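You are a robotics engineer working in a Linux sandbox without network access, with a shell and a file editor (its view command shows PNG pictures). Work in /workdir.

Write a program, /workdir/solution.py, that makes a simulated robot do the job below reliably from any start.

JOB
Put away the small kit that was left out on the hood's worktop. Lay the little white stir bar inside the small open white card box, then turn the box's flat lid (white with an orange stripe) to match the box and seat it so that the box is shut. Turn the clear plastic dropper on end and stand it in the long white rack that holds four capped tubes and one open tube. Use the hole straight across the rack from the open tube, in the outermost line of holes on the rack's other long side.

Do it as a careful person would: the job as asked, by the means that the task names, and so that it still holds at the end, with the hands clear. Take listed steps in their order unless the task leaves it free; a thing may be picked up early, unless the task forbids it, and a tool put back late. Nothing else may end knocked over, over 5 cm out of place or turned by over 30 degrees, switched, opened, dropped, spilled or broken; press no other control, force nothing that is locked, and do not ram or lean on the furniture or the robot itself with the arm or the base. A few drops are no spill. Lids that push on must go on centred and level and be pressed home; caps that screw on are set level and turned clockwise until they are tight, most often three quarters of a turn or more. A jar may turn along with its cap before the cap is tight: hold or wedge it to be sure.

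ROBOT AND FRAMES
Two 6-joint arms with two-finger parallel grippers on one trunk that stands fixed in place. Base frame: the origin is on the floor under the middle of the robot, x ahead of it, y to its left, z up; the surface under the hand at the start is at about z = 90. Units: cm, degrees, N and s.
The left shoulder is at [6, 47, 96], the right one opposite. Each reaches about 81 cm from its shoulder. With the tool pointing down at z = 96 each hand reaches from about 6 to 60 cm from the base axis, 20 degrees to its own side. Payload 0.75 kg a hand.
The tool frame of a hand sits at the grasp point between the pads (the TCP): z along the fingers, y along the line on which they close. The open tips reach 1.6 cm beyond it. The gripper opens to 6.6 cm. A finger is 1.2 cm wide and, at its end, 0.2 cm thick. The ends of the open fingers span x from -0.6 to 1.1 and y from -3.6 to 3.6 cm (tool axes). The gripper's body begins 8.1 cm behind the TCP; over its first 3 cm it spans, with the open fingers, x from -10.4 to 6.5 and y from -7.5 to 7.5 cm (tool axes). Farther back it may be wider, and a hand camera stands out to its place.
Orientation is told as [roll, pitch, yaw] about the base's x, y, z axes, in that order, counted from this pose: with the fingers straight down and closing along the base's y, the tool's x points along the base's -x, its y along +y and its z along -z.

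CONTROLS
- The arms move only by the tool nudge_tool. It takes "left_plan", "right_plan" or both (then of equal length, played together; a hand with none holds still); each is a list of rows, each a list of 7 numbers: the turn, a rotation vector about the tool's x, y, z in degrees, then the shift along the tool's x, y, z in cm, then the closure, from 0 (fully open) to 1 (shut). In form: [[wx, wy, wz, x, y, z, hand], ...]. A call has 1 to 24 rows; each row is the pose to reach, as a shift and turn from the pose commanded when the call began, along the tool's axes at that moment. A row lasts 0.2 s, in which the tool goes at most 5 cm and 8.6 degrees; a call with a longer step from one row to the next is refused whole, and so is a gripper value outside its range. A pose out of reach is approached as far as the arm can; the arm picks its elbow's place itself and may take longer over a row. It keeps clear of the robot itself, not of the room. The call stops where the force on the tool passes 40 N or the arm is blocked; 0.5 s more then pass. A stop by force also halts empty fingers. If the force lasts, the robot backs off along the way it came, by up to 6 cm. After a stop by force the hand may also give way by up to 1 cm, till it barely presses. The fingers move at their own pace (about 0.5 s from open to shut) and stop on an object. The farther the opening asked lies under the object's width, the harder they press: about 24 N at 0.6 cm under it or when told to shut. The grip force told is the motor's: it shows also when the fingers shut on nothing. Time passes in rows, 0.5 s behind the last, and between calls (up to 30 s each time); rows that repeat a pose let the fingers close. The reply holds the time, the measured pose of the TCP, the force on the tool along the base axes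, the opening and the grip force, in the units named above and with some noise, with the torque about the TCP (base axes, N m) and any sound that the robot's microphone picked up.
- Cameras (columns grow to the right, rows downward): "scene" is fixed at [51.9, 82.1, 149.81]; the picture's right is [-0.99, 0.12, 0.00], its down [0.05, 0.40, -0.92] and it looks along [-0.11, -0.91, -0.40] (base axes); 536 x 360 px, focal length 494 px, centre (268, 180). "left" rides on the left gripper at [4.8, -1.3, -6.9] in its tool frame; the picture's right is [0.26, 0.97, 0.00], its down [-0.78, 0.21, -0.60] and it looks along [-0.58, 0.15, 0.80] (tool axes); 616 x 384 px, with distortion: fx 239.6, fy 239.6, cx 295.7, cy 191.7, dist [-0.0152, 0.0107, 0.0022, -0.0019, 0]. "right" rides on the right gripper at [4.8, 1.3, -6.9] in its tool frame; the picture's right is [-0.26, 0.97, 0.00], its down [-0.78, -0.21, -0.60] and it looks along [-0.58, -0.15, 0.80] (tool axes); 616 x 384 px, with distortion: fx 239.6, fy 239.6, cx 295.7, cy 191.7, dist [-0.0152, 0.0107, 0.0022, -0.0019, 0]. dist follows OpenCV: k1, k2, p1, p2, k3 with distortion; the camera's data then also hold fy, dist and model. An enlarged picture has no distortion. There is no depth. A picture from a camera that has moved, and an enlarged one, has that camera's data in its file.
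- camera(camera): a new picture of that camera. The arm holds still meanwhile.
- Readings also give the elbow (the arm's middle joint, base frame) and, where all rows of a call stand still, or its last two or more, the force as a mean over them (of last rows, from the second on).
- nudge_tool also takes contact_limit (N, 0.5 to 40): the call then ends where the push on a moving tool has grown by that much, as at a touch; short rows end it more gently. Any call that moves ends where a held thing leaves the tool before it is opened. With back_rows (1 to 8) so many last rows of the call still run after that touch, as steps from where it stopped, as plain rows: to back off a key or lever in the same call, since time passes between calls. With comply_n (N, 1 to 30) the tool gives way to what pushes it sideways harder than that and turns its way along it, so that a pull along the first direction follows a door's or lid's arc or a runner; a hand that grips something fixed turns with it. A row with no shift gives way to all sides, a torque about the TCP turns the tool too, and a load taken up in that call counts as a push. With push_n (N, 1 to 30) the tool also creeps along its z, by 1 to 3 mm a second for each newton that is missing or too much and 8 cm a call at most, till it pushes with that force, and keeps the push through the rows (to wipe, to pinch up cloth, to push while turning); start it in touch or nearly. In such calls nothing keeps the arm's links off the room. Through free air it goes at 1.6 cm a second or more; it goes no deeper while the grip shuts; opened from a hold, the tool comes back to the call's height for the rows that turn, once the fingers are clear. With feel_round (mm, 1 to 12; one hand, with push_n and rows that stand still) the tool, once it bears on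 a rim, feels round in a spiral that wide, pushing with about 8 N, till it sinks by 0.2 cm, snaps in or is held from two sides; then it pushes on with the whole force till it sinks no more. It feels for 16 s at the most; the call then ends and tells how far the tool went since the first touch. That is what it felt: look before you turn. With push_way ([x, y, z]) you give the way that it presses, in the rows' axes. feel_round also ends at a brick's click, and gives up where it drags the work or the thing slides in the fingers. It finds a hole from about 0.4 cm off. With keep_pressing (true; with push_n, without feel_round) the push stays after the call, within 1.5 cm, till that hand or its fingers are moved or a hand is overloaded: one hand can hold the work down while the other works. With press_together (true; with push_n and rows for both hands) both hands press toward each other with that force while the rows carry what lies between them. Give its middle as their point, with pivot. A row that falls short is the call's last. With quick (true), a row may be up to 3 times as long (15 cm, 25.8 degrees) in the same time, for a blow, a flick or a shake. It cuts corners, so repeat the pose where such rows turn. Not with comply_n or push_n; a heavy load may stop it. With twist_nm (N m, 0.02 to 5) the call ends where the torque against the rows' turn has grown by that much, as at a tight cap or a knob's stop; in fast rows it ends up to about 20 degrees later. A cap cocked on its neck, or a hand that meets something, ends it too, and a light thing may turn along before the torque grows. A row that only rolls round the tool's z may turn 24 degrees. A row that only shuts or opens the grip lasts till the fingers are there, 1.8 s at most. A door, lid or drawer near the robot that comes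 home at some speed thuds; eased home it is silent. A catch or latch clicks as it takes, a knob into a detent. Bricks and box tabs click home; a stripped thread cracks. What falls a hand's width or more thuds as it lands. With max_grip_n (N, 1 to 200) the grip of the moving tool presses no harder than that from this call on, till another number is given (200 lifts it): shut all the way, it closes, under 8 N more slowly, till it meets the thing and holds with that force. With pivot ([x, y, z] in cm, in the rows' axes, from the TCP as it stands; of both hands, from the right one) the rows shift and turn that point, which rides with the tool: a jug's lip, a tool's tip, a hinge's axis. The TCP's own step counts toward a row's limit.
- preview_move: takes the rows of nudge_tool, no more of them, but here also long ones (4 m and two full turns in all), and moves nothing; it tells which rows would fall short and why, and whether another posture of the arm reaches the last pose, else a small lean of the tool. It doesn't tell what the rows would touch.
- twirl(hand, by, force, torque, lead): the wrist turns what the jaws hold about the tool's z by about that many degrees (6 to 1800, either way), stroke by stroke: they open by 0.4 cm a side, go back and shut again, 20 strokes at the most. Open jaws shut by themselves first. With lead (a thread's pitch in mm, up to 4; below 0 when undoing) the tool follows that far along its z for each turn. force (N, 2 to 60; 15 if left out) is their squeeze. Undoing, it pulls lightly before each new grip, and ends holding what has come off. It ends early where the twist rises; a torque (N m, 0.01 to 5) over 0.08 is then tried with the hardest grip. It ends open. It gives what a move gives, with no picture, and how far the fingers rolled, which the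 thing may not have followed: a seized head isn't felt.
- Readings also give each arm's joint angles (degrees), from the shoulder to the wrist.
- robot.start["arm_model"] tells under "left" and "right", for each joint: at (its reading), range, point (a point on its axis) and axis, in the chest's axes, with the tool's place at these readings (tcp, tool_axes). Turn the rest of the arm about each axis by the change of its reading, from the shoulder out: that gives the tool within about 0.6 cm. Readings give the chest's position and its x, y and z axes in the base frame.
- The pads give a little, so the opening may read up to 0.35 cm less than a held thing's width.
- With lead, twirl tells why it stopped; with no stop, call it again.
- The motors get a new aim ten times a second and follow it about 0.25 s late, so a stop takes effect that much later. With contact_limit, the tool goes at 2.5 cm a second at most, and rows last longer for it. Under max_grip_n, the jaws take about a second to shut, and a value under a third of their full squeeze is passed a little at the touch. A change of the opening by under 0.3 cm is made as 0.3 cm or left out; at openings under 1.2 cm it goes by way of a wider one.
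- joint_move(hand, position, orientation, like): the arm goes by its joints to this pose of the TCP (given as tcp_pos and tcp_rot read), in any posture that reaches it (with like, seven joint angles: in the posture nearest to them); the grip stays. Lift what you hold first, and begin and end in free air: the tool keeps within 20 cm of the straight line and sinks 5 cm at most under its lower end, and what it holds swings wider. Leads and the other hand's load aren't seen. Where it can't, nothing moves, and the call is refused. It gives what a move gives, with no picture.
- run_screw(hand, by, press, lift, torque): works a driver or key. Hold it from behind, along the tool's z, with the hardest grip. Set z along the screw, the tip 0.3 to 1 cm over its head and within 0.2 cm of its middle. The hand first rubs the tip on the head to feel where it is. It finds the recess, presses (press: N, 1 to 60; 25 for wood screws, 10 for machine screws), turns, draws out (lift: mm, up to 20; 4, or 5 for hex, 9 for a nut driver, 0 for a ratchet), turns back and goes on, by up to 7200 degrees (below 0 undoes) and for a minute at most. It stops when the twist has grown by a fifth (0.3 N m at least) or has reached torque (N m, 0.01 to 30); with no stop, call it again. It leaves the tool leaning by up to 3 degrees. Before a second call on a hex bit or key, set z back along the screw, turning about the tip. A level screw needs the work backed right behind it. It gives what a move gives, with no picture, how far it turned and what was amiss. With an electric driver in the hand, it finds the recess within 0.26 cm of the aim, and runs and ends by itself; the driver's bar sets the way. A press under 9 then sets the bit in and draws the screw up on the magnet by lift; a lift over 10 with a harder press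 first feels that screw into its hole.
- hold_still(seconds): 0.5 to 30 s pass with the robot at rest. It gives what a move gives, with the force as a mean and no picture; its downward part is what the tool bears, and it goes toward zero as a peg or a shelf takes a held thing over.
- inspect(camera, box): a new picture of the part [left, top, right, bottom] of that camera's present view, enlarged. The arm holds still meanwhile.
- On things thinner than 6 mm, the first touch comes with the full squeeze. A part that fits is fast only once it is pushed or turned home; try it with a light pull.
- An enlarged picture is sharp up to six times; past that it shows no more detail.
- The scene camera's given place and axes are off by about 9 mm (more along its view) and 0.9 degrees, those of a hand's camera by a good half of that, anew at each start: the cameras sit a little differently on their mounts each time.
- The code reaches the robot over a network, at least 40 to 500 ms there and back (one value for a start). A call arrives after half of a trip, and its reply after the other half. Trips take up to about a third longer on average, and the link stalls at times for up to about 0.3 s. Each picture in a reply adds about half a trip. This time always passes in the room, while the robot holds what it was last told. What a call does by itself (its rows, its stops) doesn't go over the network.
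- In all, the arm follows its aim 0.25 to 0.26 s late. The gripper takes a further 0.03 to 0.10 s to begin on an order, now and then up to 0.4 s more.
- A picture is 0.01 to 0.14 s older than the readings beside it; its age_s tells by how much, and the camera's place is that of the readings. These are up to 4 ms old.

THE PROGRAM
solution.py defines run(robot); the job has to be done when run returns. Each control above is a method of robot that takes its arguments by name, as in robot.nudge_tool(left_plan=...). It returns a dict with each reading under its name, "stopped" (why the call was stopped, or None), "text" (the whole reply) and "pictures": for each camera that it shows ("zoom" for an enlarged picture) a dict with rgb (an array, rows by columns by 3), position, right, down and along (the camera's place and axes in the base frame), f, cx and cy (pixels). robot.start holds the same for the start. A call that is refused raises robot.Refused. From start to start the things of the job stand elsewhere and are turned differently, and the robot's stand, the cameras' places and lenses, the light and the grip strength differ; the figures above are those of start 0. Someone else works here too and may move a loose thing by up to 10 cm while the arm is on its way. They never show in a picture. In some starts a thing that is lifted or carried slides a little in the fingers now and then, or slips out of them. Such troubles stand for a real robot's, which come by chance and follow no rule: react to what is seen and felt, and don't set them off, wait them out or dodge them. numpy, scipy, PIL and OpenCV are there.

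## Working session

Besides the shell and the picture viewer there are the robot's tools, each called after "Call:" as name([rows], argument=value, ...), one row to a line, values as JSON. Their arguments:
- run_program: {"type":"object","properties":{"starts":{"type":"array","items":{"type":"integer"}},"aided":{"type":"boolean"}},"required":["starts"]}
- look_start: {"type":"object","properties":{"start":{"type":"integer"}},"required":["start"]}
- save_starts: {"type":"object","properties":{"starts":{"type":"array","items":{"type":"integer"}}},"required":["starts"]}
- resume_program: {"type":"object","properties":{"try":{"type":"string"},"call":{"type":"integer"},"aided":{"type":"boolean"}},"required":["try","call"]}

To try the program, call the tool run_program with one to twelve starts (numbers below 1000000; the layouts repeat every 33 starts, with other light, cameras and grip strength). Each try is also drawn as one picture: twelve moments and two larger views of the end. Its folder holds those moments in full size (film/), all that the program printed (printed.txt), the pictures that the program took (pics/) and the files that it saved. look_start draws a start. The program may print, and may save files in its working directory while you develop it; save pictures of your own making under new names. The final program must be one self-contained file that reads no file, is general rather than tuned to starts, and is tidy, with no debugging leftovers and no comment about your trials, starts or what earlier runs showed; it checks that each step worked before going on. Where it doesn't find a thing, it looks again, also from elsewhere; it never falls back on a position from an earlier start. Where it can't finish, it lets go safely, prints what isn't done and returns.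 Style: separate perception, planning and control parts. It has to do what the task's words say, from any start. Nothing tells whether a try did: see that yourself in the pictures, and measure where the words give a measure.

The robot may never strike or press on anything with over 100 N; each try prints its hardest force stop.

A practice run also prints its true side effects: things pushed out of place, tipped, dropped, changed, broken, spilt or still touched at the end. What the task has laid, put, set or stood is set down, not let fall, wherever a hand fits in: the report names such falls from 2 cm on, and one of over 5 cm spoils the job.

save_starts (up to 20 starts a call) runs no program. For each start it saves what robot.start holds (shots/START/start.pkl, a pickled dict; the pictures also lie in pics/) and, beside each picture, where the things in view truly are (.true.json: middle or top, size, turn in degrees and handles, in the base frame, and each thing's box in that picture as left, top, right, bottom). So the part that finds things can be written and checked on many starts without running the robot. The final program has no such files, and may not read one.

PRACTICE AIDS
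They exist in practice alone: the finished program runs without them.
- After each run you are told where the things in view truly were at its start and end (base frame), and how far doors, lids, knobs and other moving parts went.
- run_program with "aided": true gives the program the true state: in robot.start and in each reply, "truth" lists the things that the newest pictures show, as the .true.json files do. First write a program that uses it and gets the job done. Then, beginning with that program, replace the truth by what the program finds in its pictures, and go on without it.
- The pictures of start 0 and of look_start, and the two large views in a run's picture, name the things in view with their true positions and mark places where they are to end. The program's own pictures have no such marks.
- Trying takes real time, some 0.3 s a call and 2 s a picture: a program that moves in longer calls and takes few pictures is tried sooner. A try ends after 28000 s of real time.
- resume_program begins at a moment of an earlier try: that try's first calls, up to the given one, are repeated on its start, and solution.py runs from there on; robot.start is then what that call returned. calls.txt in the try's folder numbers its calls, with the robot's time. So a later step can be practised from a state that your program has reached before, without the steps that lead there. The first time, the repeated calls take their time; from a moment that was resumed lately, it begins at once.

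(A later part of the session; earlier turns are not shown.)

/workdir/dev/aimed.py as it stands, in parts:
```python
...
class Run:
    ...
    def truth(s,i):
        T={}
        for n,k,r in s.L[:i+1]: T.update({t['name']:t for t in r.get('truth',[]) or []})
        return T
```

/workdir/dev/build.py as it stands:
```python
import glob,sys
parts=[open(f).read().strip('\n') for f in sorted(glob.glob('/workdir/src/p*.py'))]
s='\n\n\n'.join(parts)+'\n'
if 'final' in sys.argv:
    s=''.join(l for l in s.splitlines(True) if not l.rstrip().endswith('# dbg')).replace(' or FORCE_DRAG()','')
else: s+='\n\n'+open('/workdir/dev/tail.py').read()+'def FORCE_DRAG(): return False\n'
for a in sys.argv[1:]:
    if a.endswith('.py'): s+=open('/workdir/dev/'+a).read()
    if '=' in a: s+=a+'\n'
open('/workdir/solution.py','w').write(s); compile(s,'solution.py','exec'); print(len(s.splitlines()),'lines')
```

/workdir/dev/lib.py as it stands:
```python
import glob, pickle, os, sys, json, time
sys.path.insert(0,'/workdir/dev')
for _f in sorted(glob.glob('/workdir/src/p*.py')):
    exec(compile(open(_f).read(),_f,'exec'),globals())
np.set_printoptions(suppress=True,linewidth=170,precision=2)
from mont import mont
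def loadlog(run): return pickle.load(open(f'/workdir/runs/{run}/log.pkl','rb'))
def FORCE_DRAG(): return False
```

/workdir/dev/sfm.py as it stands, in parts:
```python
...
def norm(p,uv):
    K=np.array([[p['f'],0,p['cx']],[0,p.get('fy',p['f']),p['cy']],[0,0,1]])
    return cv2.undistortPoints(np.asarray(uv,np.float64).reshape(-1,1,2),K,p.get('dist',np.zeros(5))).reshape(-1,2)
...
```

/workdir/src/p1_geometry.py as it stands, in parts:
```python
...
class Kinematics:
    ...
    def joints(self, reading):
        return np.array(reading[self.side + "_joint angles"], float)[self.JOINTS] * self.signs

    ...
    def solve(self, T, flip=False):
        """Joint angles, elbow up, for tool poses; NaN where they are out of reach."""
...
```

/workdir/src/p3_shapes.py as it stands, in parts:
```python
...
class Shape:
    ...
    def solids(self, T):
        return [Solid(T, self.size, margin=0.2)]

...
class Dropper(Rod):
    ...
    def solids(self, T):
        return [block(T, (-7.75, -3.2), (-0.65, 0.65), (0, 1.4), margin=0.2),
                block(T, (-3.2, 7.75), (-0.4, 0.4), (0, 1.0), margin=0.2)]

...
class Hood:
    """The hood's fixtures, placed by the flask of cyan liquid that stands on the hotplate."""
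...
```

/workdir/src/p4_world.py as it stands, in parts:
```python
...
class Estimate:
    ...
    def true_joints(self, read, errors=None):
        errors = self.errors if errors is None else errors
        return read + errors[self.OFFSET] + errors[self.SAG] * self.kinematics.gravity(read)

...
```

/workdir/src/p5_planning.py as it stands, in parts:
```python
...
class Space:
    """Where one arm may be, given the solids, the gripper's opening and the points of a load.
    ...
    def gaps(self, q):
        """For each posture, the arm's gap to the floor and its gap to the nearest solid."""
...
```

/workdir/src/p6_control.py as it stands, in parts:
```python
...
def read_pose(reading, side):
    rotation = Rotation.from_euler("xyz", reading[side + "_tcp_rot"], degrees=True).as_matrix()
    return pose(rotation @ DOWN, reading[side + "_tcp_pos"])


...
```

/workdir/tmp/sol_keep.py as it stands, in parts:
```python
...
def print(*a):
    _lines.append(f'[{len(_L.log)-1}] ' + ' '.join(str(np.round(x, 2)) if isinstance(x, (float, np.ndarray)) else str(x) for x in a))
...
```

```bash
cd /workdir; cat src/p6_control.py; cat dev/exp_drop.py; cat dev/rel.py
```

```text
# ----------------------------------------------------------------------------------------------
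# Control: making a soft arm with friction go where it is meant to
# ----------------------------------------------------------------------------------------------

def read_pose(reading, side):
    rotation = Rotation.from_euler("xyz", reading[side + "_tcp_rot"], degrees=True).as_matrix()
    return pose(rotation @ DOWN, reading[side + "_tcp_pos"])


def fell_short(reading):
    """Whether a row was out of reach by more than a trifle."""
    gaps = re.findall(r"short by ([\d.]+) cm and ([\d.]+) degrees", reading["text"])
    return "out of reach" in reading["text"] and (
        not gaps or any(float(cm) > 0.5 or float(degrees) > 5 for cm, degrees in gaps))


class Friction:
    """Learns how far each joint's command must lead it: a middle, plus or minus a dead band."""

    def __init__(self, kinematics):
        self.kinematics = kinematics
        self.state = np.array([0, -0.9, 0.2, 0, -0.2, 0] + [0.15, 1.1, 0.45, 0.3, 0.35, 0.25])
        self.doubt = np.diag(np.array([0.2, 0.5, 0.4, 0.3, 0.3, 0.3]
                                      + [0.1, 0.4, 0.2, 0.15, 0.15, 0.15]) ** 2)

    def lead(self, ways):
        return self.state[:6] + ways * self.state[6:]

    def learn(self, command, before, after, ways):
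        moved = after - before
        self.doubt[:6, :6] += np.diag((0.04 + 0.004 * np.minimum(abs(moved), 40)) ** 2)
        surprise = command - after - self.lead(ways)
        told = (ways != 0) & ((moved * ways > 0.3) | (surprise * ways > 0))
        here = self.kinematics.forward(after)
        slope = difference(self.kinematics.forward(after + 0.01 * np.eye(6)), here).T / 0.01
        jitter = np.linalg.pinv(slope) * [0.07, 0.07, 0.07, 0.1, 0.1, 0.1]
        noise = (jitter @ jitter.T + 0.01 * np.eye(6))[np.ix_(told, told)]
        model = np.c_[np.eye(6), np.diag(ways)][told]
        gain = self.doubt @ model.T @ np.linalg.inv(model @ self.doubt @ model.T + noise)
        self.state = self.state + gain @ np.clip(surprise[told], -1.5, 1.5)
        self.doubt = self.doubt - gain @ model @ self.doubt


class Arm:
    """One arm, moved in true joint angles and true poses as far as the estimate knows them."""

    def __init__(self, robot, estimate):
        self.robot, self.estimate, self.kinematics = robot, estimate, estimate.kinematics
        self.side = self.kinematics.side
        self.friction = Friction(self.kinematics)
        self.reading = robot.start
        self.closure, self.snapped = 0.0, False
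        self.command = read_pose(self.reading, self.side)

    @property
    def read(self):
        told = self.kinematics.joints(self.reading)
        solved = self.kinematics.solve(read_pose(self.reading, self.side), flip=told[4] < 0)
        return solved if (abs(solved - told) < 1.5).all() else told

    @property
    def joints(self):
        return self.estimate.true_joints(self.read)

    @property
    def tool(self):
        return self.kinematics.forward(self.joints)

    @property
    def opening(self):
        return self.reading[self.side + "_width"]

    def call(self, control, **arguments):
        """Use one of the robot's controls; Trouble if it is refused or stops short."""
        try:
            self.reading = getattr(self.robot, control)(**arguments)
        except self.robot.Refused as refusal:
            raise Trouble(f"a move was refused ({refusal})") from refusal
        self.snapped |= "snap" in str(self.reading.get("heard"))
        if self.reading["stopped"] or fell_short(self.reading):
            self.command = self.kinematics.forward(self.read + self.friction.lead(0))
            raise Trouble(f"a move was cut short ({self.reading['stopped'] or 'out of reach'})")

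    def synchronise(self):
        """Command the pose that holds the arm where it is, so that the command is known."""
        self.command = self.kinematics.forward(self.read + self.friction.lead(0))
        angles = Rotation.from_matrix(self.command[:3, :3] @ DOWN).as_euler("xyz", degrees=True)
        self.call("joint_move", hand=self.side, position=self.command[:3, 3].tolist(),
                  orientation=angles.tolist(), like=list(self.reading[self.side + "_joint angles"]))

    def send(self, poses, **options):
        """Play commanded tool poses as rows."""
        for first in range(0, len(poses), 24):
            part = poses[first:first + 24]
            steps = difference(inverse(self.command) @ part, np.eye(4))
            rows = np.c_[steps[:, 3:], steps[:, :3], np.full(len(part), self.closure)].tolist()
            self.call("nudge_tool", **{self.side + "_plan": rows}, **options)
            self.command = part[-1]

    def follow(self, way, pace=2.5, learn=True, corners=True):
        """Go through these postures, about `pace` cm to a row, leading each joint's friction."""
        before = last = self.read
        ways, postures = np.zeros(6), []
        for goal in self.estimate.read_joints(np.asarray(way)):
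            step = difference(*self.kinematics.forward([goal, last]))
            length = max(np.linalg.norm(step[:3]), 0.4 * np.linalg.norm(step[3:]),
                         0.5 * abs(goal - last) @ SWING)
            ways = np.where(abs(goal - last) > 0.08, np.sign(goal - last), 0.0)
            postures += postures[-1:] if corners else []
            postures += list(np.linspace(last, goal, 2 + int(length / pace))[1:]
                             + self.friction.lead(ways))
            last = goal
        poses = [self.command]
        for goal in self.kinematics.forward(postures + postures[-1:]):
            step = difference(goal, poses[-1])
            count = 1 + int(max(np.linalg.norm(step[:3]) / 4.5, np.linalg.norm(step[3:]) / 8))
            poses += list(displaced(poses[-1], np.arange(1, count + 1)[:, None] / count * step))
        self.send(np.array(poses[1:]))
        if learn:
            self.friction.learn(postures[-1], before, self.read, ways)

    def line(self, goal, pace=0.8, learn=True):
        """Go straight to a tool pose."""
        step = difference(goal, self.tool)
        count = 1 + int(max(np.linalg.norm(step[:3]) / 2.5, np.linalg.norm(step[3:]) / 6))
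        way = self.kinematics.solve(
            displaced(self.tool, np.arange(1, count + 1)[:, None] / count * step))
        if not np.isfinite(way).all() or abs(way[0] - self.joints).max() > 45:
            raise Trouble("a straight move is out of reach")
        self.follow(way, pace, learn, corners=False)

    def wipe(self, start, end, depth):
        """Slide from one tool pose to another, pressing down as if to go `depth` deeper."""
        step = difference(end, start)
        way = displaced(start, np.linspace(0, step, 2 + int(np.linalg.norm(step[:3]) / 2)))
        self.follow(self.kinematics.solve(shifted(way, -depth * UP)), 0.5, learn=False, corners=False)

    def miss(self, goal, point=TIPS):
        """How far a point of the tool is from its place in the goal pose, and the turn left."""
        return np.r_[apply(goal, point) - apply(self.tool, point), difference(goal, self.tool)[3:]]

    def settle(self, goal, within=0.08, point=TIPS, tries=5):
        """Go to a pose and correct until the point is there, above all sideways."""
        for _ in range(tries):
            self.line(goal)
            miss = self.miss(goal, point)
            if np.linalg.norm(miss[:3] * [1, 1, 0.3]) < within and np.linalg.norm(miss[3:]) < 1.0:
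                return

    def touch(self, goal, way, point=TIPS, lowest=-1.0):
        """Creep along `way` until something bears or the `lowest` height over the goal; the height."""
        height = np.inf
        for depth in np.arange(-0.25, 1.0, 0.25):
            self.line(shifted(goal, depth * way), pace=0.4, learn=False)
            before, height = height, -self.miss(goal, point)[2]
            if height < lowest or (depth > 0 and before - height < 0.08):
                break
        return height

    def rise(self, height):
        """Go straight up, or as near to that as the arm reaches, and take up a known command there."""
        for way in (UP, unit(UP - self.tool[:3, 2]), -self.tool[:3, 2]):
            if np.isfinite(self.kinematics.solve(shifted(self.tool, 1.3 * height * way))).all():
                self.line(shifted(self.tool, height * way), learn=False)
                break
        self.synchronise()

    def relax(self):
        """Stop pressing, without moving."""
        self.line(self.tool, learn=False)

    def grip(self, opening, force=None):
        """Move the fingers and wait for them."""
        closure = float(np.clip(1 - opening / FULL_OPENING, 0, 1))
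        if closure or self.closure:
            self.closure = closure
            self.send(np.repeat(self.command[None], 5, axis=0), **({"max_grip_n": force} if force else {}))


class Cameras:
    """The pictures of one arm's hand camera and of the scene camera."""

    def __init__(self, robot, estimate):
        self.robot, self.estimate, self.side = robot, estimate, estimate.kinematics.side

    def hand(self):
        picture = Picture(self.robot.camera(camera=self.side)["pictures"][self.side])
        picture.view = View(self.estimate.kinematics.solve(picture.told @ inverse(self.estimate.told_mount)))
        return self.estimate.aim(picture)

    def scene(self):
        picture = Picture(self.robot.camera(camera="scene")["pictures"]["scene"])
        picture.view = self.estimate.scene
        return self.estimate.aim(picture)

    def closer(self, picture, points, pad=14):
        """An enlarged picture of the part that shows these points; None if that gains little.

        It gets its own exposure, so it also helps against glare.
        """
        pixels, size = picture.project(points), np.array([picture.width, picture.height])
        low, high = np.clip([pixels.min(0) - pad, pixels.max(0) + pad], 0, size)
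        half = size / 2 * max(1 / 6, *((high - low) / size))
        if half[0] > size[0] * (0.45 if picture.glared(points) else 0.33) or (high <= low).any():
            return None
        middle = np.clip((low + high) / 2, half, size - half)
        reply = self.robot.inspect(camera="scene" if picture.view.joints is None else self.side,
                                   box=[int(v) for v in np.r_[middle - half, middle + half]])
        enlarged = Picture(reply["pictures"]["zoom"])
        enlarged.view = picture.view
        return self.estimate.aim(enlarged)
# ---- experiment: repeated placing of the dropper with several inclines
def _truth_line():
    T=_L.truth; d=T['dropper']; h=T['sample rack front hole']
    return f"tilt {d['tilt']} yaw {d['yaw']} c {(np.array(d['centre'])-h['top']).round(1)} rack {T['sample rack']['centre']}"
def _run(robot):
    job=Job(robot); job.attempt(job.prepare); job.attempt(job.survey); place=InRack()
    def first():
        world=job.world
        if job.load is None:
            job.find(DROPPER,RACK)
            cost, _ = job.planner.transfer(DROPPER, place, job.arm.joints)
            stopover = job.planner.stopover(DROPPER, place, job.arm.joints) if cost > 4 else None
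            if stopover and job.planner.transfer(DROPPER, stopover, job.arm.joints)[0] + 1 < cost:
                job.pick(DROPPER, stopover); job.put(stopover)
            job.pick(DROPPER, place)
    InRack.INCLINE=np.r_[_INC[0],0]; job.attempt(first)
    there=False
    for inc,nxt in zip(_INC,_INC[1:]+[None]):
        seated=job.nestle(place,job.set_down(place,there)); a=_truth_line(); job.let_go(place,seated); job.arm.grip(FULL_OPENING)
        T=job.dropper_in_rack(); _note(job,0,0)
        print('exp',inc,a,'->',_truth_line(),'seen',None if T is None else np.degrees(np.arccos(-(T@DROPPER.axis)[2,0])))
        if T is None or nxt is None: break
        InRack.INCLINE=np.r_[nxt,0]
        job.right_dropper(T,place); there=True
        print('regripped',_truth_line())

_np=Job.near_to_place
def _np2(job,place):
    g=_np(job,place)
    if place.host is RACK:
        p=job.cameras.scene(); job.cameras.closer(p,job.world.hole(0)+grid([-5,5],[0],[2,22]),pad=4)
    return g
Job.near_to_place=_np2
from aimed import *
import re,glob,os,sys
rows=[]
for run in sorted(sum([glob.glob(f'/workdir/runs/{a}_start*') for a in sys.argv[1:]],[])):
    run=os.path.basename(run)
    try: R=Run(run)
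    except Exception: continue
    for c in [int(m) for m in re.findall(r'\[(\d+)\] > let_go InRack',R.trace)]:
        T=R.truth(c)
        if 'dropper' not in T: continue
        h=np.array(T['sample rack front hole']['top']); a=T['dropper']; e=min(c+7,len(R.L)-1); b=R.truth(e)['dropper']; b1=R.truth(c+1)['dropper']
        ca,cb,c1=np.array(a['centre'])-h,np.array(b['centre'])-h,np.array(b1['centre'])-h
        R.est.errors=R.note(c)['errors']; tl=lambda i:R.kin.forward(R.est.true_joints(R.kin.solve(read_pose(R.L[i][2],R.side))))
        t0,t1=tl(c),tl(c+1); hb=apply(R.note(c)['stays']['rack'],RACK.hole(6,0,0.5))
        bad=cb[2]<7.55
        rows.append((bad,f"{run[1:].replace('_start','/'):7s} {c:3d} pre {ca.round(1)} y{a['yaw']:5.0f} t{a['tilt']:3d} post {cb.round(1)} y{b['yaw']:5.0f} t{b['tilt']:3d} {'late' if bad and c1[2]>7.55 else ''} tips {(apply(t0,TIPS)-hb).round(2)} dip {np.degrees(np.arcsin(-t0[2,2])):.0f} hd {heading(t0[:,2]):.0f} d {(t1-t0)[:3,3].round(2)} w{R.L[c][2][R.side+'_width']}"))
for bad in (True,False):
    print('BAD' if bad else 'GOOD',sum(r[0]==bad for r in rows))
    for r in rows:
        if r[0]==bad: print(r[1])
```

```bash
cd /workdir; tail -n 32 runs/041_start51/trace.txt | cut -c1-200; echo ----; tail -n 22 runs/041_start55/trace.txt | cut -c1-260
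```

```text
[69] held [ 0.   -0.09  0.    0.    0.   -0.26] [0.37 0.38]
[69] > set_down InRack bool
[69] travel low
[73]   observe rack False missing []
[73] > study rack
[73] travel low
[77]   observe rack False missing []
[77]   world.lose rack
[77] travel low
[80] travel low
[83]   world.put rack [69.69 -5.13 90.  ] -92.0
[83] Traceback (most recent call last):
  File "solution.py", line 2502, in run
    try: _run(_L)
         ~~~~^^^^
  File "solution.py", line 2526, in _run
    seated=job.nestle(place,job.set_down(place,there)); a=_truth_line(); job.let_go(place,seated); job.arm.grip(FULL_OPENING)
                            ~~~~~~~~~~~~^^^^^^^^^^^^^
  File "solution.py", line 2485, in g
    r = f(self, *a, **k)
  File "solution.py", line 2261, in set_down
    goal = self.aim_load(place, arm.tool) if there else self.near_to_place(place)
                                                        ~~~~~~~~~~~~~~~~~~^^^^^^^
  File "solution.py", line 2536, in _np2
    g=_np(job,place)
  File "solution.py", line 2244, in near_to_place
    goal, layout = self.aim_load(place), world.layout(host)
                   ~~~~~~~~~~~~~^^^^^^^
  File "solution.py", line 2232, in aim_load
    raise Trouble(f"the {self.load.shape.name} cannot be brought to its place as it is held")
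<run_path>.Trouble: the dropper cannot be brought to its place as it is held

----
    goal = self.aim_load(place, arm.tool) if there else self.near_to_place(place)
                                                        ~~~~~~~~~~~~~~~~~~^^^^^^^
  File "solution.py", line 2536, in _np2
    g=_np(job,place)
  File "solution.py", line 2245, in near_to_place
    self.travel(plan_hover(self.space(), self.lens(), place.landmarks(world),
    ~~~~~~~~~~~^^^^^^^^^^^^^^^^^^^^^^^^^^^^^^^^^^^^^^^^^^^^^^^^^^^^^^^^^^^^^^
                           shifted(goal, place.rise * UP), self.arm.tool))
                           ^^^^^^^^^^^^^^^^^^^^^^^^^^^^^^^^^^^^^^^^^^^^^^^
  File "solution.py", line 2027, in travel
    self.arm.follow(way[1:], pace=1.8 if self.load else 2.5, corners=low is None)
    ~~~~~~~~~~~~~~~^^^^^^^^^^^^^^^^^^^^^^^^^^^^^^^^^^^^^^^^^^^^^^^^^^^^^^^^^^^^^^
  File "solution.py", line 1851, in follow
    self.send(np.array(poses[1:]))
    ~~~~~~~~~^^^^^^^^^^^^^^^^^^^^^
  File "solution.py", line 1830, in send
    self.call("nudge_tool", **{self.side + "_plan": rows}, **options)
    ~~~~~~~~~^^^^^^^^^^^^^^^^^^^^^^^^^^^^^^^^^^^^^^^^^^^^^^^^^^^^^^^^
  File "solution.py", line 1815, in call
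    raise Trouble(f"a move was cut short ({self.reading['stopped'] or 'out of reach'})")
<run_path>.Trouble: a move was cut short (stopped in row 19 (right hand): the force on the tool passed its limit at 40 N (the readings are from after the stop); the commanded pose is now the measured one)
```

```bash
cd /workdir; cat dev/aimed.py; cat dev/tail.py; ls runs/041_start55/pics | tail -5;  ls runs/041_start55 runs/041_start55/film
```

```text
# rebuild aimed pictures of a run from its log and notes
from lib import *
class Run:
    def __init__(s,run):
        s.L=loadlog(run); s.N=pickle.load(open(f'/workdir/runs/{run}/notes.pkl','rb')); st=s.L[0][2]
        s.side=s.N[0].get('side','right'); s.kin=Kinematics(st,s.side)
        s.est=Estimate(s.kin,inverse(read_pose(st,s.side))@Picture(st['pictures'][s.side]).told,Picture(st['pictures']['scene']).told)
        s.trace=open(f'/workdir/runs/{run}/trace.txt').read()
    def note(s,i): return ([n for n in s.N if n['call']<=i] or s.N[:1])[-1]
    def pic(s,i):
        s.est.errors=s.note(i)['errors']; P=s.L[i][2]['pictures']; p=Picture(P['zoom'] if 'zoom' in P else P[s.side])
        j=i
        while 'zoom' in s.L[j][2]['pictures']: j-=1
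        p.view=View(s.kin.solve(Picture(s.L[j][2]['pictures'][s.side]).told@inverse(s.est.told_mount))); return s.est.aim(p)
    def tool(s,p): return p.pose@inverse(s.est.mount())
    def truth(s,i):
        T={}
        for n,k,r in s.L[:i+1]: T.update({t['name']:t for t in r.get('truth',[]) or []})
        return T
import pickle, time, traceback
np.set_printoptions(suppress=True, linewidth=170, precision=2)
_run = run
class _Log:
    def __init__(s, robot): s.r = robot; s.log = [('start', {}, robot.start)]; s.Refused = robot.Refused; s.start = robot.start; s.notes = []; s.truth = {}
    def __getattr__(s, n):
        def f(**k):
            r = getattr(s.r, n)(**k); s.log.append((n, k, r))
            for t in r.get('truth', []) or []: s.truth[t['name']] = t
            return r
        return f
_L = None
_lines = []
def print(*a):
    _lines.append(f'[{len(_L.log)-1}] ' + ' '.join(str(np.round(x, 2)) if isinstance(x, (float, np.ndarray)) else str(x) for x in a))
def _wrap(cls, name, after=None):
    f = getattr(cls, name)
    def g(self, *a, **k):
        if after is None: print('>', name, *[getattr(x, 'name', type(x).__name__) for x in a])
        r = f(self, *a, **k)
        if after: after(self, a, r)
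        return r
    setattr(cls, name, g)
def _note(job, a, r):
    w = job.world
    _L.notes.append(dict(call=len(_L.log)-1, errors=job.arm.estimate.errors.copy(), stays={s.name: t.pose.copy() for s, t in w.stays.items()}, hood=w.hood.pose,
                         load=job.load and (job.load.shape.name, job.load.pose), tool=job.arm.tool, side=job.arm.side))
def _obs(job, a, r): _note(job, a, r); print('  observe', a[0].name, r, 'missing', [s.name for s in job.world.missing])
for _n in ('pick', 'set_down', 'let_go', 'press_home', 'study', 'fold'): _wrap(Job, _n)
_wrap(Job, 'observe', _obs); _wrap(Job, 'watch_load', _note)
_wrap(World, 'put', lambda w, a, r: print('  world.put', a[0].name, a[1][:3, 3], heading(a[1][:, 0])))
_wrap(World, 'lose', lambda w, a, r: print('  world.lose', a[0].name))
def run(robot):
    global _L
    import builtins
    _L = _Log(robot); t0 = time.process_time()
    try: _run(_L)
    except Exception: print(traceback.format_exc()); builtins.print(traceback.format_exc()[-400:])
    finally:
        pickle.dump(_L.log, open('log.pkl', 'wb')); pickle.dump(_L.notes, open('notes.pkl', 'wb')); open('trace.txt', 'w').write('\n'.join(_lines) + '\n')
        builtins.print('\n'.join(l[:150] for l in _lines if l.split('] ', 1)[1][:1].isupper())[-500:], f'cpu {time.process_time()-t0:.0f}s calls {len(_L.log)}')
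055_zoom.png
059_right.json
059_right.png
071_right.json
071_right.png
runs/041_start55:
calls.txt
film
film.png
log.pkl
notes.pkl
pics
printed.txt
solution.py
trace.txt

runs/041_start55/film:
00_0s.png
01_15s.png
02_21s.png
03_36s.png
04_47s.png
05_57s.png
06_89s.png
07_96s.png
08_107s.png
09_122s.png
10_129s.png
11_143s.png
```

```bash
cd /workdir; grep -v '^ ' runs/041_start55/trace.txt | tail -n 22 | cut -c1-160; python dev/build.py; cat > /tmp/t.py <<'E'
from aimed import *
R=Run('041_start55')
n=len(R.L)
for i in range(n-6,n):
    nm,k,r=R.L[i]
    s=R.side
    print(i,nm,len(k.get(s+'_plan',[])),r.get(s+'_tcp_pos'),r.get(s+'_tcp_rot'),r.get(s+'_force'),r.get(s+'_joint angles'),r.get('stopped'))
print(R.L[n-1][2]['text'][:600])
print({k:v['centre'] for k,v in R.truth(n-1).items() if 'centre' in v})
print(R.N[-1]['hood'])
E
dev/x /tmp/t.py
```

```text
[25] travel 2
[30]   observe dropper True missing []
[30] > study lid
[30] travel 2
[33]   observe lid True missing []
[33] > study box
[33] travel 2
[36]   observe box True missing []
[36] > pick dropper InRack
[37] travel 3
[39]   observe dropper True missing []
[41]   observe box True missing []
[42] travel 2
[44]   observe dropper True missing []
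[51] touch 0.1 [ 0.05 -0.06 -0.1  -0.22  0.19 -0.13]
[52] width 0.65
[54] held [ 0.    0.01  0.   -0.   -0.    0.69] [0.39 0.39]
[54] > set_down InRack bool
[54] travel low
[55] Traceback (most recent call last):
<run_path>.Trouble: a move was cut short (stopped in row 19 (right hand): the force on the tool passed its limit at 40 N (the readings are from after the stop);

2507 lines
50 nudge_tool 2 [47.73, 2.54, 91.37] [3.1, 28.0, -114.9] [10.8, 11.1, 4.5] [48.4, 45.9, 0.0, 51.0, 5.7, 55.4, 162.0] None
51 nudge_tool 2 [47.75, 2.56, 91.36] [3.2, 28.2, -114.9] [0.9, 1.0, 9.3] [48.4, 45.8, 0.0, 51.3, 5.7, 55.0, 162.0] None
52 nudge_tool 5 [47.73, 2.68, 91.3] [3.3, 28.4, -115.0] [8.4, 9.5, 9.1] [48.6, 45.8, 0.0, 51.5, 5.6, 54.5, 162.3] None
53 nudge_tool 7 [47.23, 2.6, 94.26] [3.2, 27.5, -114.7] [-0.5, -1.8, -9.0] [48.9, 44.8, 0.0, 47.4, 5.0, 60.5, 162.9] None
54 camera 0 None None None None None
55 nudge_tool 24 [49.32, -0.58, 98.71] [25.7, -2.3, -59.9] [4.6, 6.8, 3.5] [50.3, 46.3, 0.0, 35.5, -10.9, 74.7, 110.3] stopped in row 19 (right hand): the force on the tool passed its limit at 40 N (the readings are from after the stop); the commanded pose is now the measured one
t: 142.7
left_tcp_pos: [11.25, 38.0, 111.55]
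left_tcp_rot: [-0.8, -0.6, -0.3]
left_force: [0.5, 0.8, -0.1]
left_wrist_torque: [-0.06, -0.04, -0.06]
left_width: 6.6
left_grip_force: 0.1
left_joint angles: [59.9, -47.1, 0.0, 116.2, -0.1, 110.0, 59.6]
left_elbow: [-2.99, 62.48, 120.8]
right_tcp_pos: [49.32, -0.58, 98.71]
right_tcp_rot: [25.7, -2.3, -59.9]
right_force: [4.6, 6.8, 3.5]
right_wrist_torque: [-0.33, 0.17, -0.07]
right_width: 0.65
right_grip_force: 17.8
right_joint angles: [50.3, 46.3, 0.0, 35.5, -10.9, 74.7, 110.3]
right_elbow: [22.48, -27.2, 112.4]
right joints allow a turn about the
{'stir bar': [40.6, 1.8, 90.5], 'indicator paper box': [40.4, -5.8, 91.3], 'dropper': [48.8, 1.9, 97.7], 'heat knob': [32.9, -16.5, 96.6], 'thermometer': [44.8, -21.4, 116.6], 'large flask': [44.8, -21.0, 110.1], 'box lid': [38.0, 10.0, 90.1], 'stir knob': [32.9, -26.0, 96.6], 'hotplate stirrer': [41.3, -21.2, 115.0], 'rubber stopper': [61.0, 32.0, 103.7], 'tube cap': [65.7, -9.3, 99.9], 'sample rack': [63.1, -0.7, 92.6], 'sample tube': [65.7, -9.3, 95.3], 'blank tube': [65.9, -1.7, 94.5]}
[[  1.    -0.     0.    46.46]
 [  0.     1.     0.   -21.81]
 [  0.     0.     1.    90.  ]
 [  0.     0.     0.     1.  ]]
```

View /workdir/runs/041_start55/film/11_143s.png

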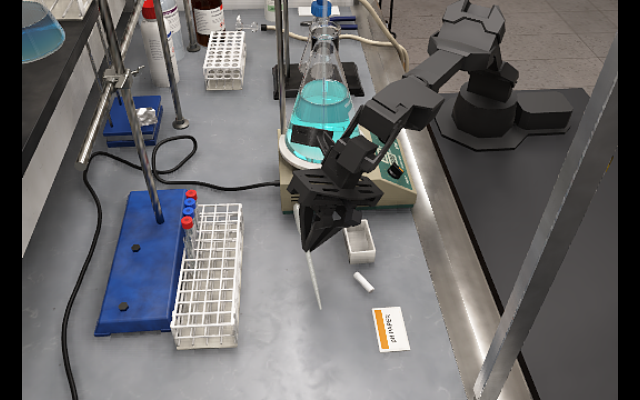

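```bash
cd /workdir; cat src/p4_world.py; cat runs/041_start55/printed.txt | tail -8
```

```text
# ----------------------------------------------------------------------------------------------
# Perception 3: one estimate of the arm's errors, the cameras' mounts and the things' places
# ----------------------------------------------------------------------------------------------

class View:
    """One standstill of the arm, with its joints as read; none for the fixed scene camera."""

    def __init__(self, joints=None):
        self.joints, self.wobble = joints, np.zeros(6)


class Stay:
    """One stay of a thing in one place."""

    def __init__(self, shape, T):
        self.shape, self.pose, self.first, self.confirmed = shape, T, T, False


class Sighting(NamedTuple):
    view: View
    stay: Stay
    marks: Marks


def by_camera(slope, thing, camera):
    """Turn a derivative by the thing's twist into one by the camera's twist."""
    lever = np.radians(np.cross(thing[:3, 3] - camera[:3, 3], slope[:, :3]))
    return -np.c_[slope[:, :3], slope[:, 3:] + lever]


class Estimate:
    """Fits the joints' offsets and sag, both cameras' errors and all stays to all sightings."""
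    OFFSET, SAG, MOUNT, SCENE = np.s_[0:6], np.s_[6:12], np.s_[12:18], np.s_[18:24]
    SPREAD = np.array([1.2, 1.2, 1.5, 2.5, 2.5, 3.0] + [0.01, 0.04, 0.1, 0.3, 0.5, 0.01]
                      + [0.5] * 6 + [0.7] * 3 + [0.6] * 3)
    WOBBLE = np.array([0.025] * 3 + [0.06] * 3)
    ROAM = np.array([3.0, 3.0, 10.0])

    def __init__(self, kinematics, hand_camera, scene_camera):
        self.kinematics, self.told_mount, self.told_scene = kinematics, hand_camera, scene_camera
        self.errors = np.zeros(len(self.SPREAD))
        self.scene = View()
        self.fingers = Marks.join([])
        self.sightings = []

    def true_joints(self, read, errors=None):
        errors = self.errors if errors is None else errors
        return read + errors[self.OFFSET] + errors[self.SAG] * self.kinematics.gravity(read)

    def read_joints(self, true):
        read = true - self.errors[self.OFFSET]
        return read + true - self.true_joints(read)

    def mount(self, errors=None):
        return displaced(self.told_mount, (self.errors if errors is None else errors)[self.MOUNT])

    def cameras(self, views, errors=None):
        errors = self.errors if errors is None else errors
        joints = np.array([np.zeros(6) if v.joints is None else v.joints for v in views])
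        poses = self.kinematics.forward(self.true_joints(joints, errors)) @ self.mount(errors)
        poses[[v.joints is None for v in views]] = displaced(self.told_scene, errors[self.SCENE])
        return displaced(poses, [v.wobble for v in views])

    def aim(self, picture):
        picture.pose = self.cameras([picture.view])[0]
        return picture

    def solve(self, softness=(30.0, 8.0, 3.0, 2.0, 2.0)):
        views = list(dict.fromkeys([self.scene] + [s.view for s in self.sightings]))
        stays = list(dict.fromkeys(s.stay for s in self.sightings))
        count = len(self.errors)
        spread = np.r_[self.SPREAD, np.tile(self.WOBBLE, len(views)), np.tile(self.ROAM, len(stays))]
        at = {v: count + 6 * i + np.arange(6) for i, v in enumerate(views)}
        at.update({s: count + 6 * len(views) + 3 * i + np.arange(3) for i, s in enumerate(stays)})
        level = [0, 1, 5]
        for soft in softness:
            cameras, mount = self.cameras(views), self.mount()
            chain = np.stack([difference(self.cameras(views, self.errors + 1e-3 * e), cameras)
                              for e in np.eye(count)], -1) / 1e-3
            misfit, slope = self.fingers.residuals(mount, np.eye(4))
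            terms = [(np.arange(count)[self.MOUNT], by_camera(slope, np.eye(4), mount), misfit)]
            for view, stay, marks in self.sightings:
                i = views.index(view)
                misfit, slope = marks.residuals(cameras[i], stay.pose)
                own = by_camera(slope, stay.pose, cameras[i])
                terms.append((np.r_[:count, at[view], at[stay]],
                              np.c_[own @ chain[i], own, slope[:, level]], misfit))
            state = np.concatenate([self.errors] + [v.wobble for v in views]
                                   + [difference(s.pose, s.first)[level] for s in stays])
            normal, gradient = np.diag(spread ** -2), state / spread ** 2
            for index, slope, misfit in terms:
                weighted = slope.T / (1 + (misfit / soft) ** 2)
                normal[np.ix_(index, index)] += weighted @ slope
                gradient[index] += weighted @ misfit
            step = -np.linalg.solve(normal, gradient)
            self.errors = self.errors + step[:count]
            for view in views:
                view.wobble = view.wobble + step[at[view]]
            for stay in stays:
                stay.pose = displaced(stay.pose, step[at[stay]] @ np.eye(6)[level])


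class World:
    """Where the things are, as far as the pictures have shown."""
    LEVEL = np.array([1.0, 1.0, 0.0, 0.0, 0.0, 6.0])

    def __init__(self, estimate, hood):
        self.estimate, self.hood = estimate, hood
        self.stays = {}
        self.missing = [LID, BOX, RACK, DROPPER, BAR]
        self.last_seen, self.refuted, self.handled = {}, [], set()
        self.planted, self.rack_was, self.wary = [], [], True

    def pose(self, shape):
        if shape not in self.stays:
            raise Trouble(f"the {shape.name} is not where it was")
        return self.stays[shape].pose

    def put(self, shape, T):
        self.remove(shape)
        self.stays[shape] = Stay(shape, T)

    def remove(self, shape):
        self.stays.pop(shape, None)
        self.missing = [other for other in self.missing if other is not shape]

    def lose(self, shape, near):
        if shape is RACK and self.stays[RACK].confirmed:
            self.rack_was = [s._replace(margin=s.margin + 2) for s in RACK.solids(near)]
        self.remove(shape)
        self.missing.append(shape)
        self.last_seen[shape] = levelled(near)

    def layout(self, *shapes):
        return {shape: self.pose(shape) for shape in shapes if shape in self.stays}

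    def still(self, layout):
        """Whether the things are known to be about where they were in that layout."""
        return all(shape in self.stays and shape.apart(self.pose(shape), T) < 1.2 for shape, T in layout.items())

    def aboard(self, shape):
        """Whether the thing lies on top of the box."""
        return shape in self.stays and self.pose(shape)[2, 3] > TABLE + BOX.size[2] - 0.01

    def askew(self, shape):
        """Whether the thing leans on something."""
        return shape in self.stays and tilt(self.pose(shape)) > 0.01

    def lid_astray(self):
        """Whether the lid may lie anywhere and anyhow, and so may be hiding other things."""
        return LID in self.handled and LID in self.missing

    def things(self, *but):
        return [solid for shape, stay in self.stays.items() if shape not in but
                for solid in shape.solids(stay.pose)]

    def solids(self, *but):
        """All that the arm has to keep clear of, save the given things."""
        solids = self.hood.solids() + self.things(*but) + ([] if DROPPER in but else self.planted)
        if RACK in self.missing:
            solids += self.rack_was or [self.hood.blanket(26.0, 11.0)]
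        if BOX in self.missing and self.wary:
            solids.append(self.hood.blanket(15.0, 3.0))
        return solids

    def unhidden(self, picture, shape):
        """The picture without the parts that show other things."""
        others = self.hood.fixtures()
        for other, stay in self.stays.items():
            under = stay.pose[2, 3] < self.stays.get(shape, stay).pose[2, 3] - 1
            if other is not shape and not under:
                others += other.solids(stay.pose)
        return self.estimate.aim(picture).without([solid.cloud() for solid in others])

    def slack(self, view):
        """How far from its expected place a thing may appear, for want of calibration."""
        views = {s.view for s in self.estimate.sightings}
        if view.joints is None:
            return 1.2 if view in views else 5.0
        return np.interp(len(views), [1, 2, 5], [5.0, 3.5, 1.2])

    def follow(self, picture, shapes=None, trusted=True):
        """Look for known things where they were, and return those that are seen.

        A trusted picture with a good view of a thing's place also tells that it has moved or gone.
        """
        fresh, movable, slack = [], [], self.slack(picture.view)
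        trusted = trusted and not self.lid_astray()
        for shape in [s for s in shapes or self.stays if s in self.stays]:
            if self.askew(shape) or (shape is BOX and self.aboard(LID)):
                continue
            stay, clear = self.stays[shape], self.unhidden(picture, shape)
            shown = share_shown(clear, shape, stay.pose)
            if shown < shape.glimpse:
                continue
            match = spot_near(clear, shape, stay.pose, slack)
            telling = trusted and unit(clear.eye - apply(stay.pose, shape.size[2] * UP))[2] > shape.steep
            if match.score > shape.sure and match.seen > (shape.glimpse if slack < 2 else 0.6):
                freedom = [0.4, 0.4, 0.1 * slack, 0.6 * slack, 0.6 * slack, 3]
                seeds = [match.pose, stay.pose] if shape is RACK and slack < 2 else [match.pose]
                marks = max((trace([clear], shape, seed, freedom, (0.35, 0.2, 0.15))[0][0] for seed in seeds),
                            key=lambda marks: len(marks.sigma))
                fresh += [Sighting(picture.view, stay, marks)] if len(marks.sigma) >= shape.fewest else []
                if telling and match.seen > 0.65:
                    movable.append(stay)
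                    stay.confirmed = True
            elif (telling and shown > 0.65 and match.score * match.seen < 0.8 * shape.sure * shown
                  and not clear.glared(apply(stay.pose, shape.surroundings()))):
                self.lose(shape, stay.pose)
                self.refuted += [] if stay.confirmed else [(shape, stay.pose[:2, 3])]
        return [s.stay.shape for s in self.absorb(picture, fresh, movable)] if fresh else []

    def absorb(self, picture, fresh, movable):
        """Add sightings to the estimate. One that stands apart starts a new stay, or is left out."""
        old, kept = self.estimate.sightings, []
        self.estimate.sightings = old + fresh
        self.estimate.solve()
        self.estimate.aim(picture)
        for view, stay, marks in fresh:
            own = fit_pose([(marks, picture.pose)], stay.pose, self.LEVEL)
            if stay.shape.apart(own, stay.pose) < 0.15 + 3.0 / picture.scale(own[:3, 3]):
                kept.append(Sighting(view, stay, marks))
            elif stay in movable:
                self.put(stay.shape, own)
                kept.append(Sighting(view, self.stays[stay.shape], marks))
        self.estimate.sightings = old + kept
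        self.estimate.solve((3.0, 2.0, 2.0))
        self.estimate.aim(picture)
        return kept

    def candidate(self, clear, shape):
        """The likeliest place of a missing thing in one picture."""
        area = self.hood.area() + [[-4, -3], [10 if shape is RACK else 4, 8]]
        solids = self.hood.fixtures()[:1] + self.things(shape)
        wrong = [place for other, place in self.refuted if other is shape]

        def handicap(xy):
            points = np.dstack([xy, np.full(xy.shape[:2], TABLE + 0.1)])
            taken = np.min([solid.distance(points) + solid.margin for solid in solids], axis=0) < 0.3
            return taken + sum(0.25 * (np.linalg.norm(xy - place, axis=2) < 2.5) for place in wrong)

        return spot(clear, shape, area, np.arange(0, shape.period, shape.yaw_step),
                    handicap=handicap, step=0.18).pose

    def search_fallen_lid(self, pictures):
        """Take up the lid if it shows: flat on the worktop, flat on the box, or leaning."""
        pictures, seeds = [self.estimate.aim(picture) for picture in pictures], []
        area, yaws = self.hood.area() + [[-9, -4], [10, 10]], np.arange(0, 360, 10)
        for picture in pictures:
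            for lift in (0.0, 1.4, BOX.size[2]):
                match = spot(picture, LID, area, yaws, lift, step=0.25)
                if match.score * match.seen > 0.25:
                    seeds += [match.pose, match.pose @ pose(turn(2, 180), 2 * LID.STRIPE_AT * Y)]
        best, merit = None, LID.sure
        for seed in seeds:
            showing = [picture for picture in pictures if share_shown(picture, LID, seed) > 0.6]
            if showing:
                T = tumbled(showing, LID, seed)
                score = np.mean([scores(picture, LID, T[None]) for picture in showing])
                best, merit = (T, score) if score > merit else (best, merit)
        if best is not None:
            print("fallen", merit, best[:3, 3], tilt(best))  # dbg
            lifts = [lift for lift in (0.0, BOX.size[2])
                     if abs(apply(best, LID.corners()[::2])[:, 2] - TABLE - lift).max() < 0.5]
            self.put(LID, levelled(best, lifts[0]) if lifts else best)

    def search(self, pictures, shapes=None):
        """Take up those missing things on which the pictures agree."""
        for shape in [s for s in shapes or self.missing if s in self.missing]:
            if shape is LID and self.lid_astray():
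                self.search_fallen_lid(pictures)
                continue
            clears, best = [self.unhidden(picture, shape) for picture in pictures], (0.05, None)
            for T in [self.candidate(clear, shape) for clear in clears]:
                matches = [spot_near(c, shape, T, self.slack(c.view), 6.0) for c in clears]
                votes = [m.seen ** 2 * (m.score - shape.sure) for m in matches]
                if sum(votes) > best[0] and max(m.seen for m in matches) > 0.6:
                    best = (sum(votes), matches[np.argmax(votes)].pose, np.argsort(votes)[::-1])
            if best[1] is not None:
                self.put(shape, best[1])
                for i in best[2]:
                    self.follow(pictures[i], [shape], trusted=False)

    def hole(self, height=RACK.FLOOR):
        """The middle of the hole straight across the rack from the open tube."""
        return apply(self.pose(RACK), RACK.hole(RACK.OPEN_TUBE, 0, height))
    raise Trouble(f"a move was cut short ({self.reading['stopped'] or 'out of reach'})")
<run_path>.Trouble: a move was cut short (stopped in row 19 (right hand): the force on the tool passed its limit at 40 N (the readings are from after the stop); the commanded pose is now the measured one)

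[55] Traceback (most recent call last):
  File "solution.py", line 2502, in run
    try: _run(_L)
         ~~~~^^^^
  File "solution.py", line 2526, i cpu 32s calls 56
```

```bash
cd /workdir; cat > /tmp/t.py <<'E'
from aimed import *
R=Run('041_start55')
print(R.L[55][2]['text'][600:1800])
R.est.errors=R.N[-1]['errors']; print(R.est.errors)
rows=np.array(R.L[55][1]['right_plan']); print(rows.round(1))
E
dev/x /tmp/t.py
```

```text
 tool's z of: [60.0, -280.0]
chest position: [0.01, -0.01, 96.0]
chest axes: [[1.0, 0.0, 0.0], [0.0, 1.0, 0.0], [0.0, 0.0, 1.0]]
stops so far: 1, the hardest at 40 N
stopped in row 19 (right hand): the force on the tool passed its limit at 40 N (the readings are from after the stop); the commanded pose is now the measured one
[ 0.36 -0.05 -0.24 -3.78 -2.78  2.31  0.    0.03  0.    0.1  -0.32  0.    0.66  0.34  0.32  0.19  0.42  0.71  0.    0.    0.    0.    0.    0.  ]
[[  0.   -3.3  -4.1  -1.7  -0.1   2.3   1. ]
 [ -0.4  -4.   -7.7  -1.6   0.1   2.    1. ]
 [ -0.8  -4.8 -11.3  -1.6   0.3   1.7   1. ]
 [ -1.2  -5.6 -14.8  -1.6   0.5   1.4   1. ]
 [ -1.6  -6.4 -18.3  -1.6   0.8   1.1   1. ]
 [ -2.1  -7.1 -21.9  -1.5   1.    0.8   1. ]
 [ -2.5  -7.8 -25.5  -1.5   1.2   0.5   1. ]
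 [ -2.9  -8.6 -29.   -1.5   1.4   0.2   1. ]
 [ -3.3  -9.4 -32.5  -1.5   1.7  -0.1   1. ]
 [ -3.7 -10.2 -36.   -1.4   1.9  -0.4   1. ]
 [ -5.4  -9.  -39.6  -0.3   2.2  -2.9   1. ]
 [ -6.   -9.8 -43.1  -0.2   2.5  -3.2   1. ]
 [ -6.4 -10.6 -46.6  -0.2   2.7  -3.5   1. ]
 [ -6.9 -11.4 -50.1  -0.2   2.9  -3.8   1. ]
 [ -7.3 -12.3 -53.5  -0.2   3.1  -4.1   1. ]
 [ -7.8 -13.1 -57.1  -0.3   3.4  -4.    1. ]
 [ -8.3 -13.9 -60.6  -0.3   3.6  -4.3   1. ]
 [ -8.8 -14.7 -64.1  -0.3   3.8  -4.6   1. ]
 [ -9.2 -15.5 -67.6  -0.3   4.1  -4.9   1. ]
 [ -9.7 -16.4 -71.1  -0.3   4.3  -5.2   1. ]
 [-10.3 -17.3 -75.4  -0.2   4.6  -5.6   1. ]
 [-11.  -18.3 -79.7  -0.2   4.9  -5.9   1. ]
 [-11.6 -19.4 -84.1  -0.2   5.2  -6.3   1. ]
 [-12.1 -20.5 -88.4  -0.2   5.5  -6.7   1. ]]
```

```bash
cd /workdir; cat > /tmp/t.py <<'E'
from aimed import *
import glob,os
R=Run('041_start55')
n=R.N[-1]; R.est.errors=n['errors']
hood=Hood(n['hood']) if True else None
print('crank',R.kin.crank)
q=R.est.true_joints(R.kin.solve(read_pose(R.L[55][2],'right'))); print(q)
sol=hood.solids()
sp=Space(R.kin,sol,2.0,0.65)
print(sp.gaps(q[None]))
for s in sol: print(Space(R.kin,[s],2.0,0.65).gaps(q[None])[0,1].round(1),end=' ')
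print()
# statistics of forces against bend in all recent runs
rows=[]
for run in sorted(glob.glob('/workdir/runs/04[01]_start*')):
    try: S=Run(os.path.basename(run))
    except Exception: continue
    for i,(nm,k,r) in enumerate(S.L):
        if nm=='nudge_tool' and S.side+'_plan' in k:
            qq=S.kin.joints(r); rows.append((qq[2]-S.kin.crank,np.linalg.norm(r[S.side+'_force']),len(k[S.side+'_plan']),bool(r['stopped'])))
            if r['stopped']: print(run,i,r['stopped'][:80],qq)
rows=np.array(rows)
for a in range(15,70,5):
    m=(rows[:,0]>=a)&(rows[:,0]<a+5)
    if m.any(): print(a,m.sum(),np.percentile(rows[m,1],[50,90,100]))
E
dev/x /tmp/t.py
```

```text
Traceback (most recent call last):
  File "/tmp/t.py", line 5, in <module>
    hood=Hood(n['hood']) if True else None
         ~~~~^^^^^^^^^^^
TypeError: Hood.__init__() missing 1 required positional argument: 'doubt'
```

```bash
cd /workdir; sed -i "s/Hood(n\['hood'\]) if True else None/Hood(n['hood'],0.0)/" /tmp/t.py; dev/x /tmp/t.py; grep -n "class Hood" -A95 src/p3_shapes.py
```

```text
crank 11.214470126349646
[ 50.65  46.58  35.19 -14.73  71.95 112.65]
[[2.01 3.86]]
8.3 6.5 4.3 3.9 6.1 6.4 7.9 17.8 12.4 16.9 11.2 22.8 
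/workdir/runs/040_start51 124 stopped in row 2 (right hand): the held thing left the tool; the commanded pose  [ 51.9  17.4  95.5  14.6  33.4 -29.9]
/workdir/runs/041_start55 55 stopped in row 19 (right hand): the force on the tool passed its limit at 40 N ( [ 50.3  46.3  35.5 -10.9  74.7 110.3]
20 7 [15.99 31.58 35.96]
25 50 [24.67 32.92 38.6 ]
30 159 [17.44 32.23 37.59]
35 289 [17.42 31.11 34.82]
40 461 [14.28 27.86 33.7 ]
45 392 [12.4  26.31 30.91]
50 379 [11.03 25.52 29.92]
55 357 [13.05 24.1  27.66]
60 562 [ 9.3  22.74 26.65]
65 207 [13.58 20.91 23.56]
296:class Hood:
297-    """The hood's fixtures, placed by the flask of cyan liquid that stands on the hotplate."""
298-    WORK = np.array([[-15.0, 7.0], [15.0, 46.0]])
299-    LIQUID = np.concatenate([np.c_[ring(radius, 0, 350, 36), np.full(36, height)]
300-                             for radius, height in [(6.3, 10.3), (4.3, 18.7)]])
301-
302-    def __init__(self, T, doubt):
303-        self.pose, self.doubt = T, doubt
304-
305-    @classmethod
306-    def likeness(cls, picture, T, near):
307-        """The area of the flask's outline that is cyan, less the area that is not, in cm2 at `near`."""
308-        pixels = picture.project(apply(T, cls.LIQUID))
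309-        pixels = pixels[pixels[:, 0] > NOWHERE]
310-        if len(pixels) < 3:
311-            return 0.0
312-        inside = np.zeros_like(picture.free, np.uint8)
313-        cv2.fillConvexPoly(inside, cv2.convexHull(np.rint(16 * pixels).astype(np.int32)), 1, shift=4)
314-        inside = (inside > 0) & (picture.free > 0)
315-        votes = np.clip((picture.channel("cyan")[inside] - 15) / 12, -0.7, 1)
316-        return votes.sum() * (np.linalg.norm(picture.eye - near[:3, 3] - 14 * UP) / picture.focal[0]) ** 2
317-
318-    @classmethod
319-    def find(cls, pictures, doubt, near=None):
320-        """The hood as these pictures show it, or None."""
321-        def support(T, start):
322-            return sum(cls.likeness(picture, T, start) for picture in pictures)
323-
324-        starts = [] if near is None else [near]
325-        for picture in pictures if near is None else []:
326-            for blob in blobs(picture, "cyan", 30, 200):
327-                x, y, _ = picture.at_height(blob.mean(0), TABLE + 14)
328-                starts += [flat(x, y, 0.0)] if 25 < x < 65 and abs(y) < 80 else []
329-        best, merit = None, 30.0
330-        for start in starts:
331-            T = start
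332-            for step in (3, 3, 1.5, 1.5, 0.7, 0.7, 0.3, 0.3):
333-                T = max(shifted(T, step * grid([0, -1, 1], [0, -1, 1], [0])), key=lambda T: support(T, start))
334-            best, merit = (cls(T, doubt), support(T, T)) if support(T, T) > merit else (best, merit)
335-        return best
336-
337-    def area(self):
338-        return self.pose[:2, 3] + self.WORK
339-
340-    def patches(self, with_rack):
341-        """Parts of the worktop, each as points, that one picture apiece can cover."""
342-        parts = [((-14, -1), (10, 25)), ((-14, -1), (25, 40)), ((-2, 11), (25, 40)), ((-2, 11), (10, 25))]
343-        patches = [grid(np.linspace(*x, 3), np.linspace(*y, 3), [0]) for x, y in parts]
344-        patches += [grid([14, 22], [11, 18, 25], [5, 10])] if with_rack else []
345-        patches += [self.LIQUID[::4]] if self.doubt else []
346-        return [apply(self.pose, patch) for patch in patches]
347-
348-    def blanket(self, far, height):
349-        """A layer over the work area that stands for things not yet found."""
350-        return block(self.pose, (self.WORK[0, 0], far), self.WORK[:, 1], (0, height))
351-
352-    def fixtures(self):
353-        """Hotplate, flask, thermometer and stand, then the hood's post and its sill."""
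354-        T, axis = self.pose, (0, 0)
355-        return [block(T, (-15.1, 8.7), (-7.9, 7.5), (0, 7.8), margin=0.8),
356-                block(T, axis, axis, (0, 10), (7.6, 7.6), 0.8),
357-                block(T, axis, axis, (10, 13), (6.6, 6.6), 1.2),
358-                block(T, axis, axis, (13, 25), (6.6, 2.2), 1.5),
359-                block(T, axis, axis, (25, 42), (2.2, 2.2), 1.5),
360-                block(T, (0, 9), (-1.5, 1.5), (33, 42), margin=1.5),
361-                block(T, (7.5, 7.5), axis, (0, 50), (0.8, 0.8), 1.5),
362-                block(T, (-19.4, -16.0), (40.5, 43.4), (0, 90), margin=1.5),
363-                block(T, (-23, -16), (-20, 60), (0, 0.6))]
364-
365-    def solids(self):
366-        """The fixtures, and the other apparatus behind the rack and to both sides of the work."""
367-        T = self.pose
368-        others = [block(T, (24, 50), (-60, 100), (0, 80), margin=1.0),
369-                  block(T, (-16, 30), (-42, -19), (0, 36)),
370-                  block(T, (10, 30), (48, 100), (0, 16), margin=1.0)]
371-        return [s._replace(margin=s.margin + self.doubt) for s in self.fixtures() + others]
372-
373-
374-LID, BOX, BAR, DROPPER, RACK = Lid(), Box(), Bar(), Dropper(), Rack()
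375-
376-
377-def share_shown(picture, shape, T):
378-    """The share of the shape's probes that the picture shows."""
379-    return np.average([picture.shows(apply(T, probe.points())).all() for probe in shape.probes],
380-                      weights=[probe.weight for probe in shape.probes])
381-
382-
383-class Match(NamedTuple):
384-    """A place for a shape, the share of its probes that are in view there, and their mean vote."""
385-    pose: np.ndarray
386-    seen: float
387-    score: float
388-
389-
390-def spot(picture, shape, area, yaws, lift=0.0, handicap=None, benefit=0.1, step=0.15):
391-    """The best Match within `area` (two corners); a hidden probe's vote is `benefit`."""
```

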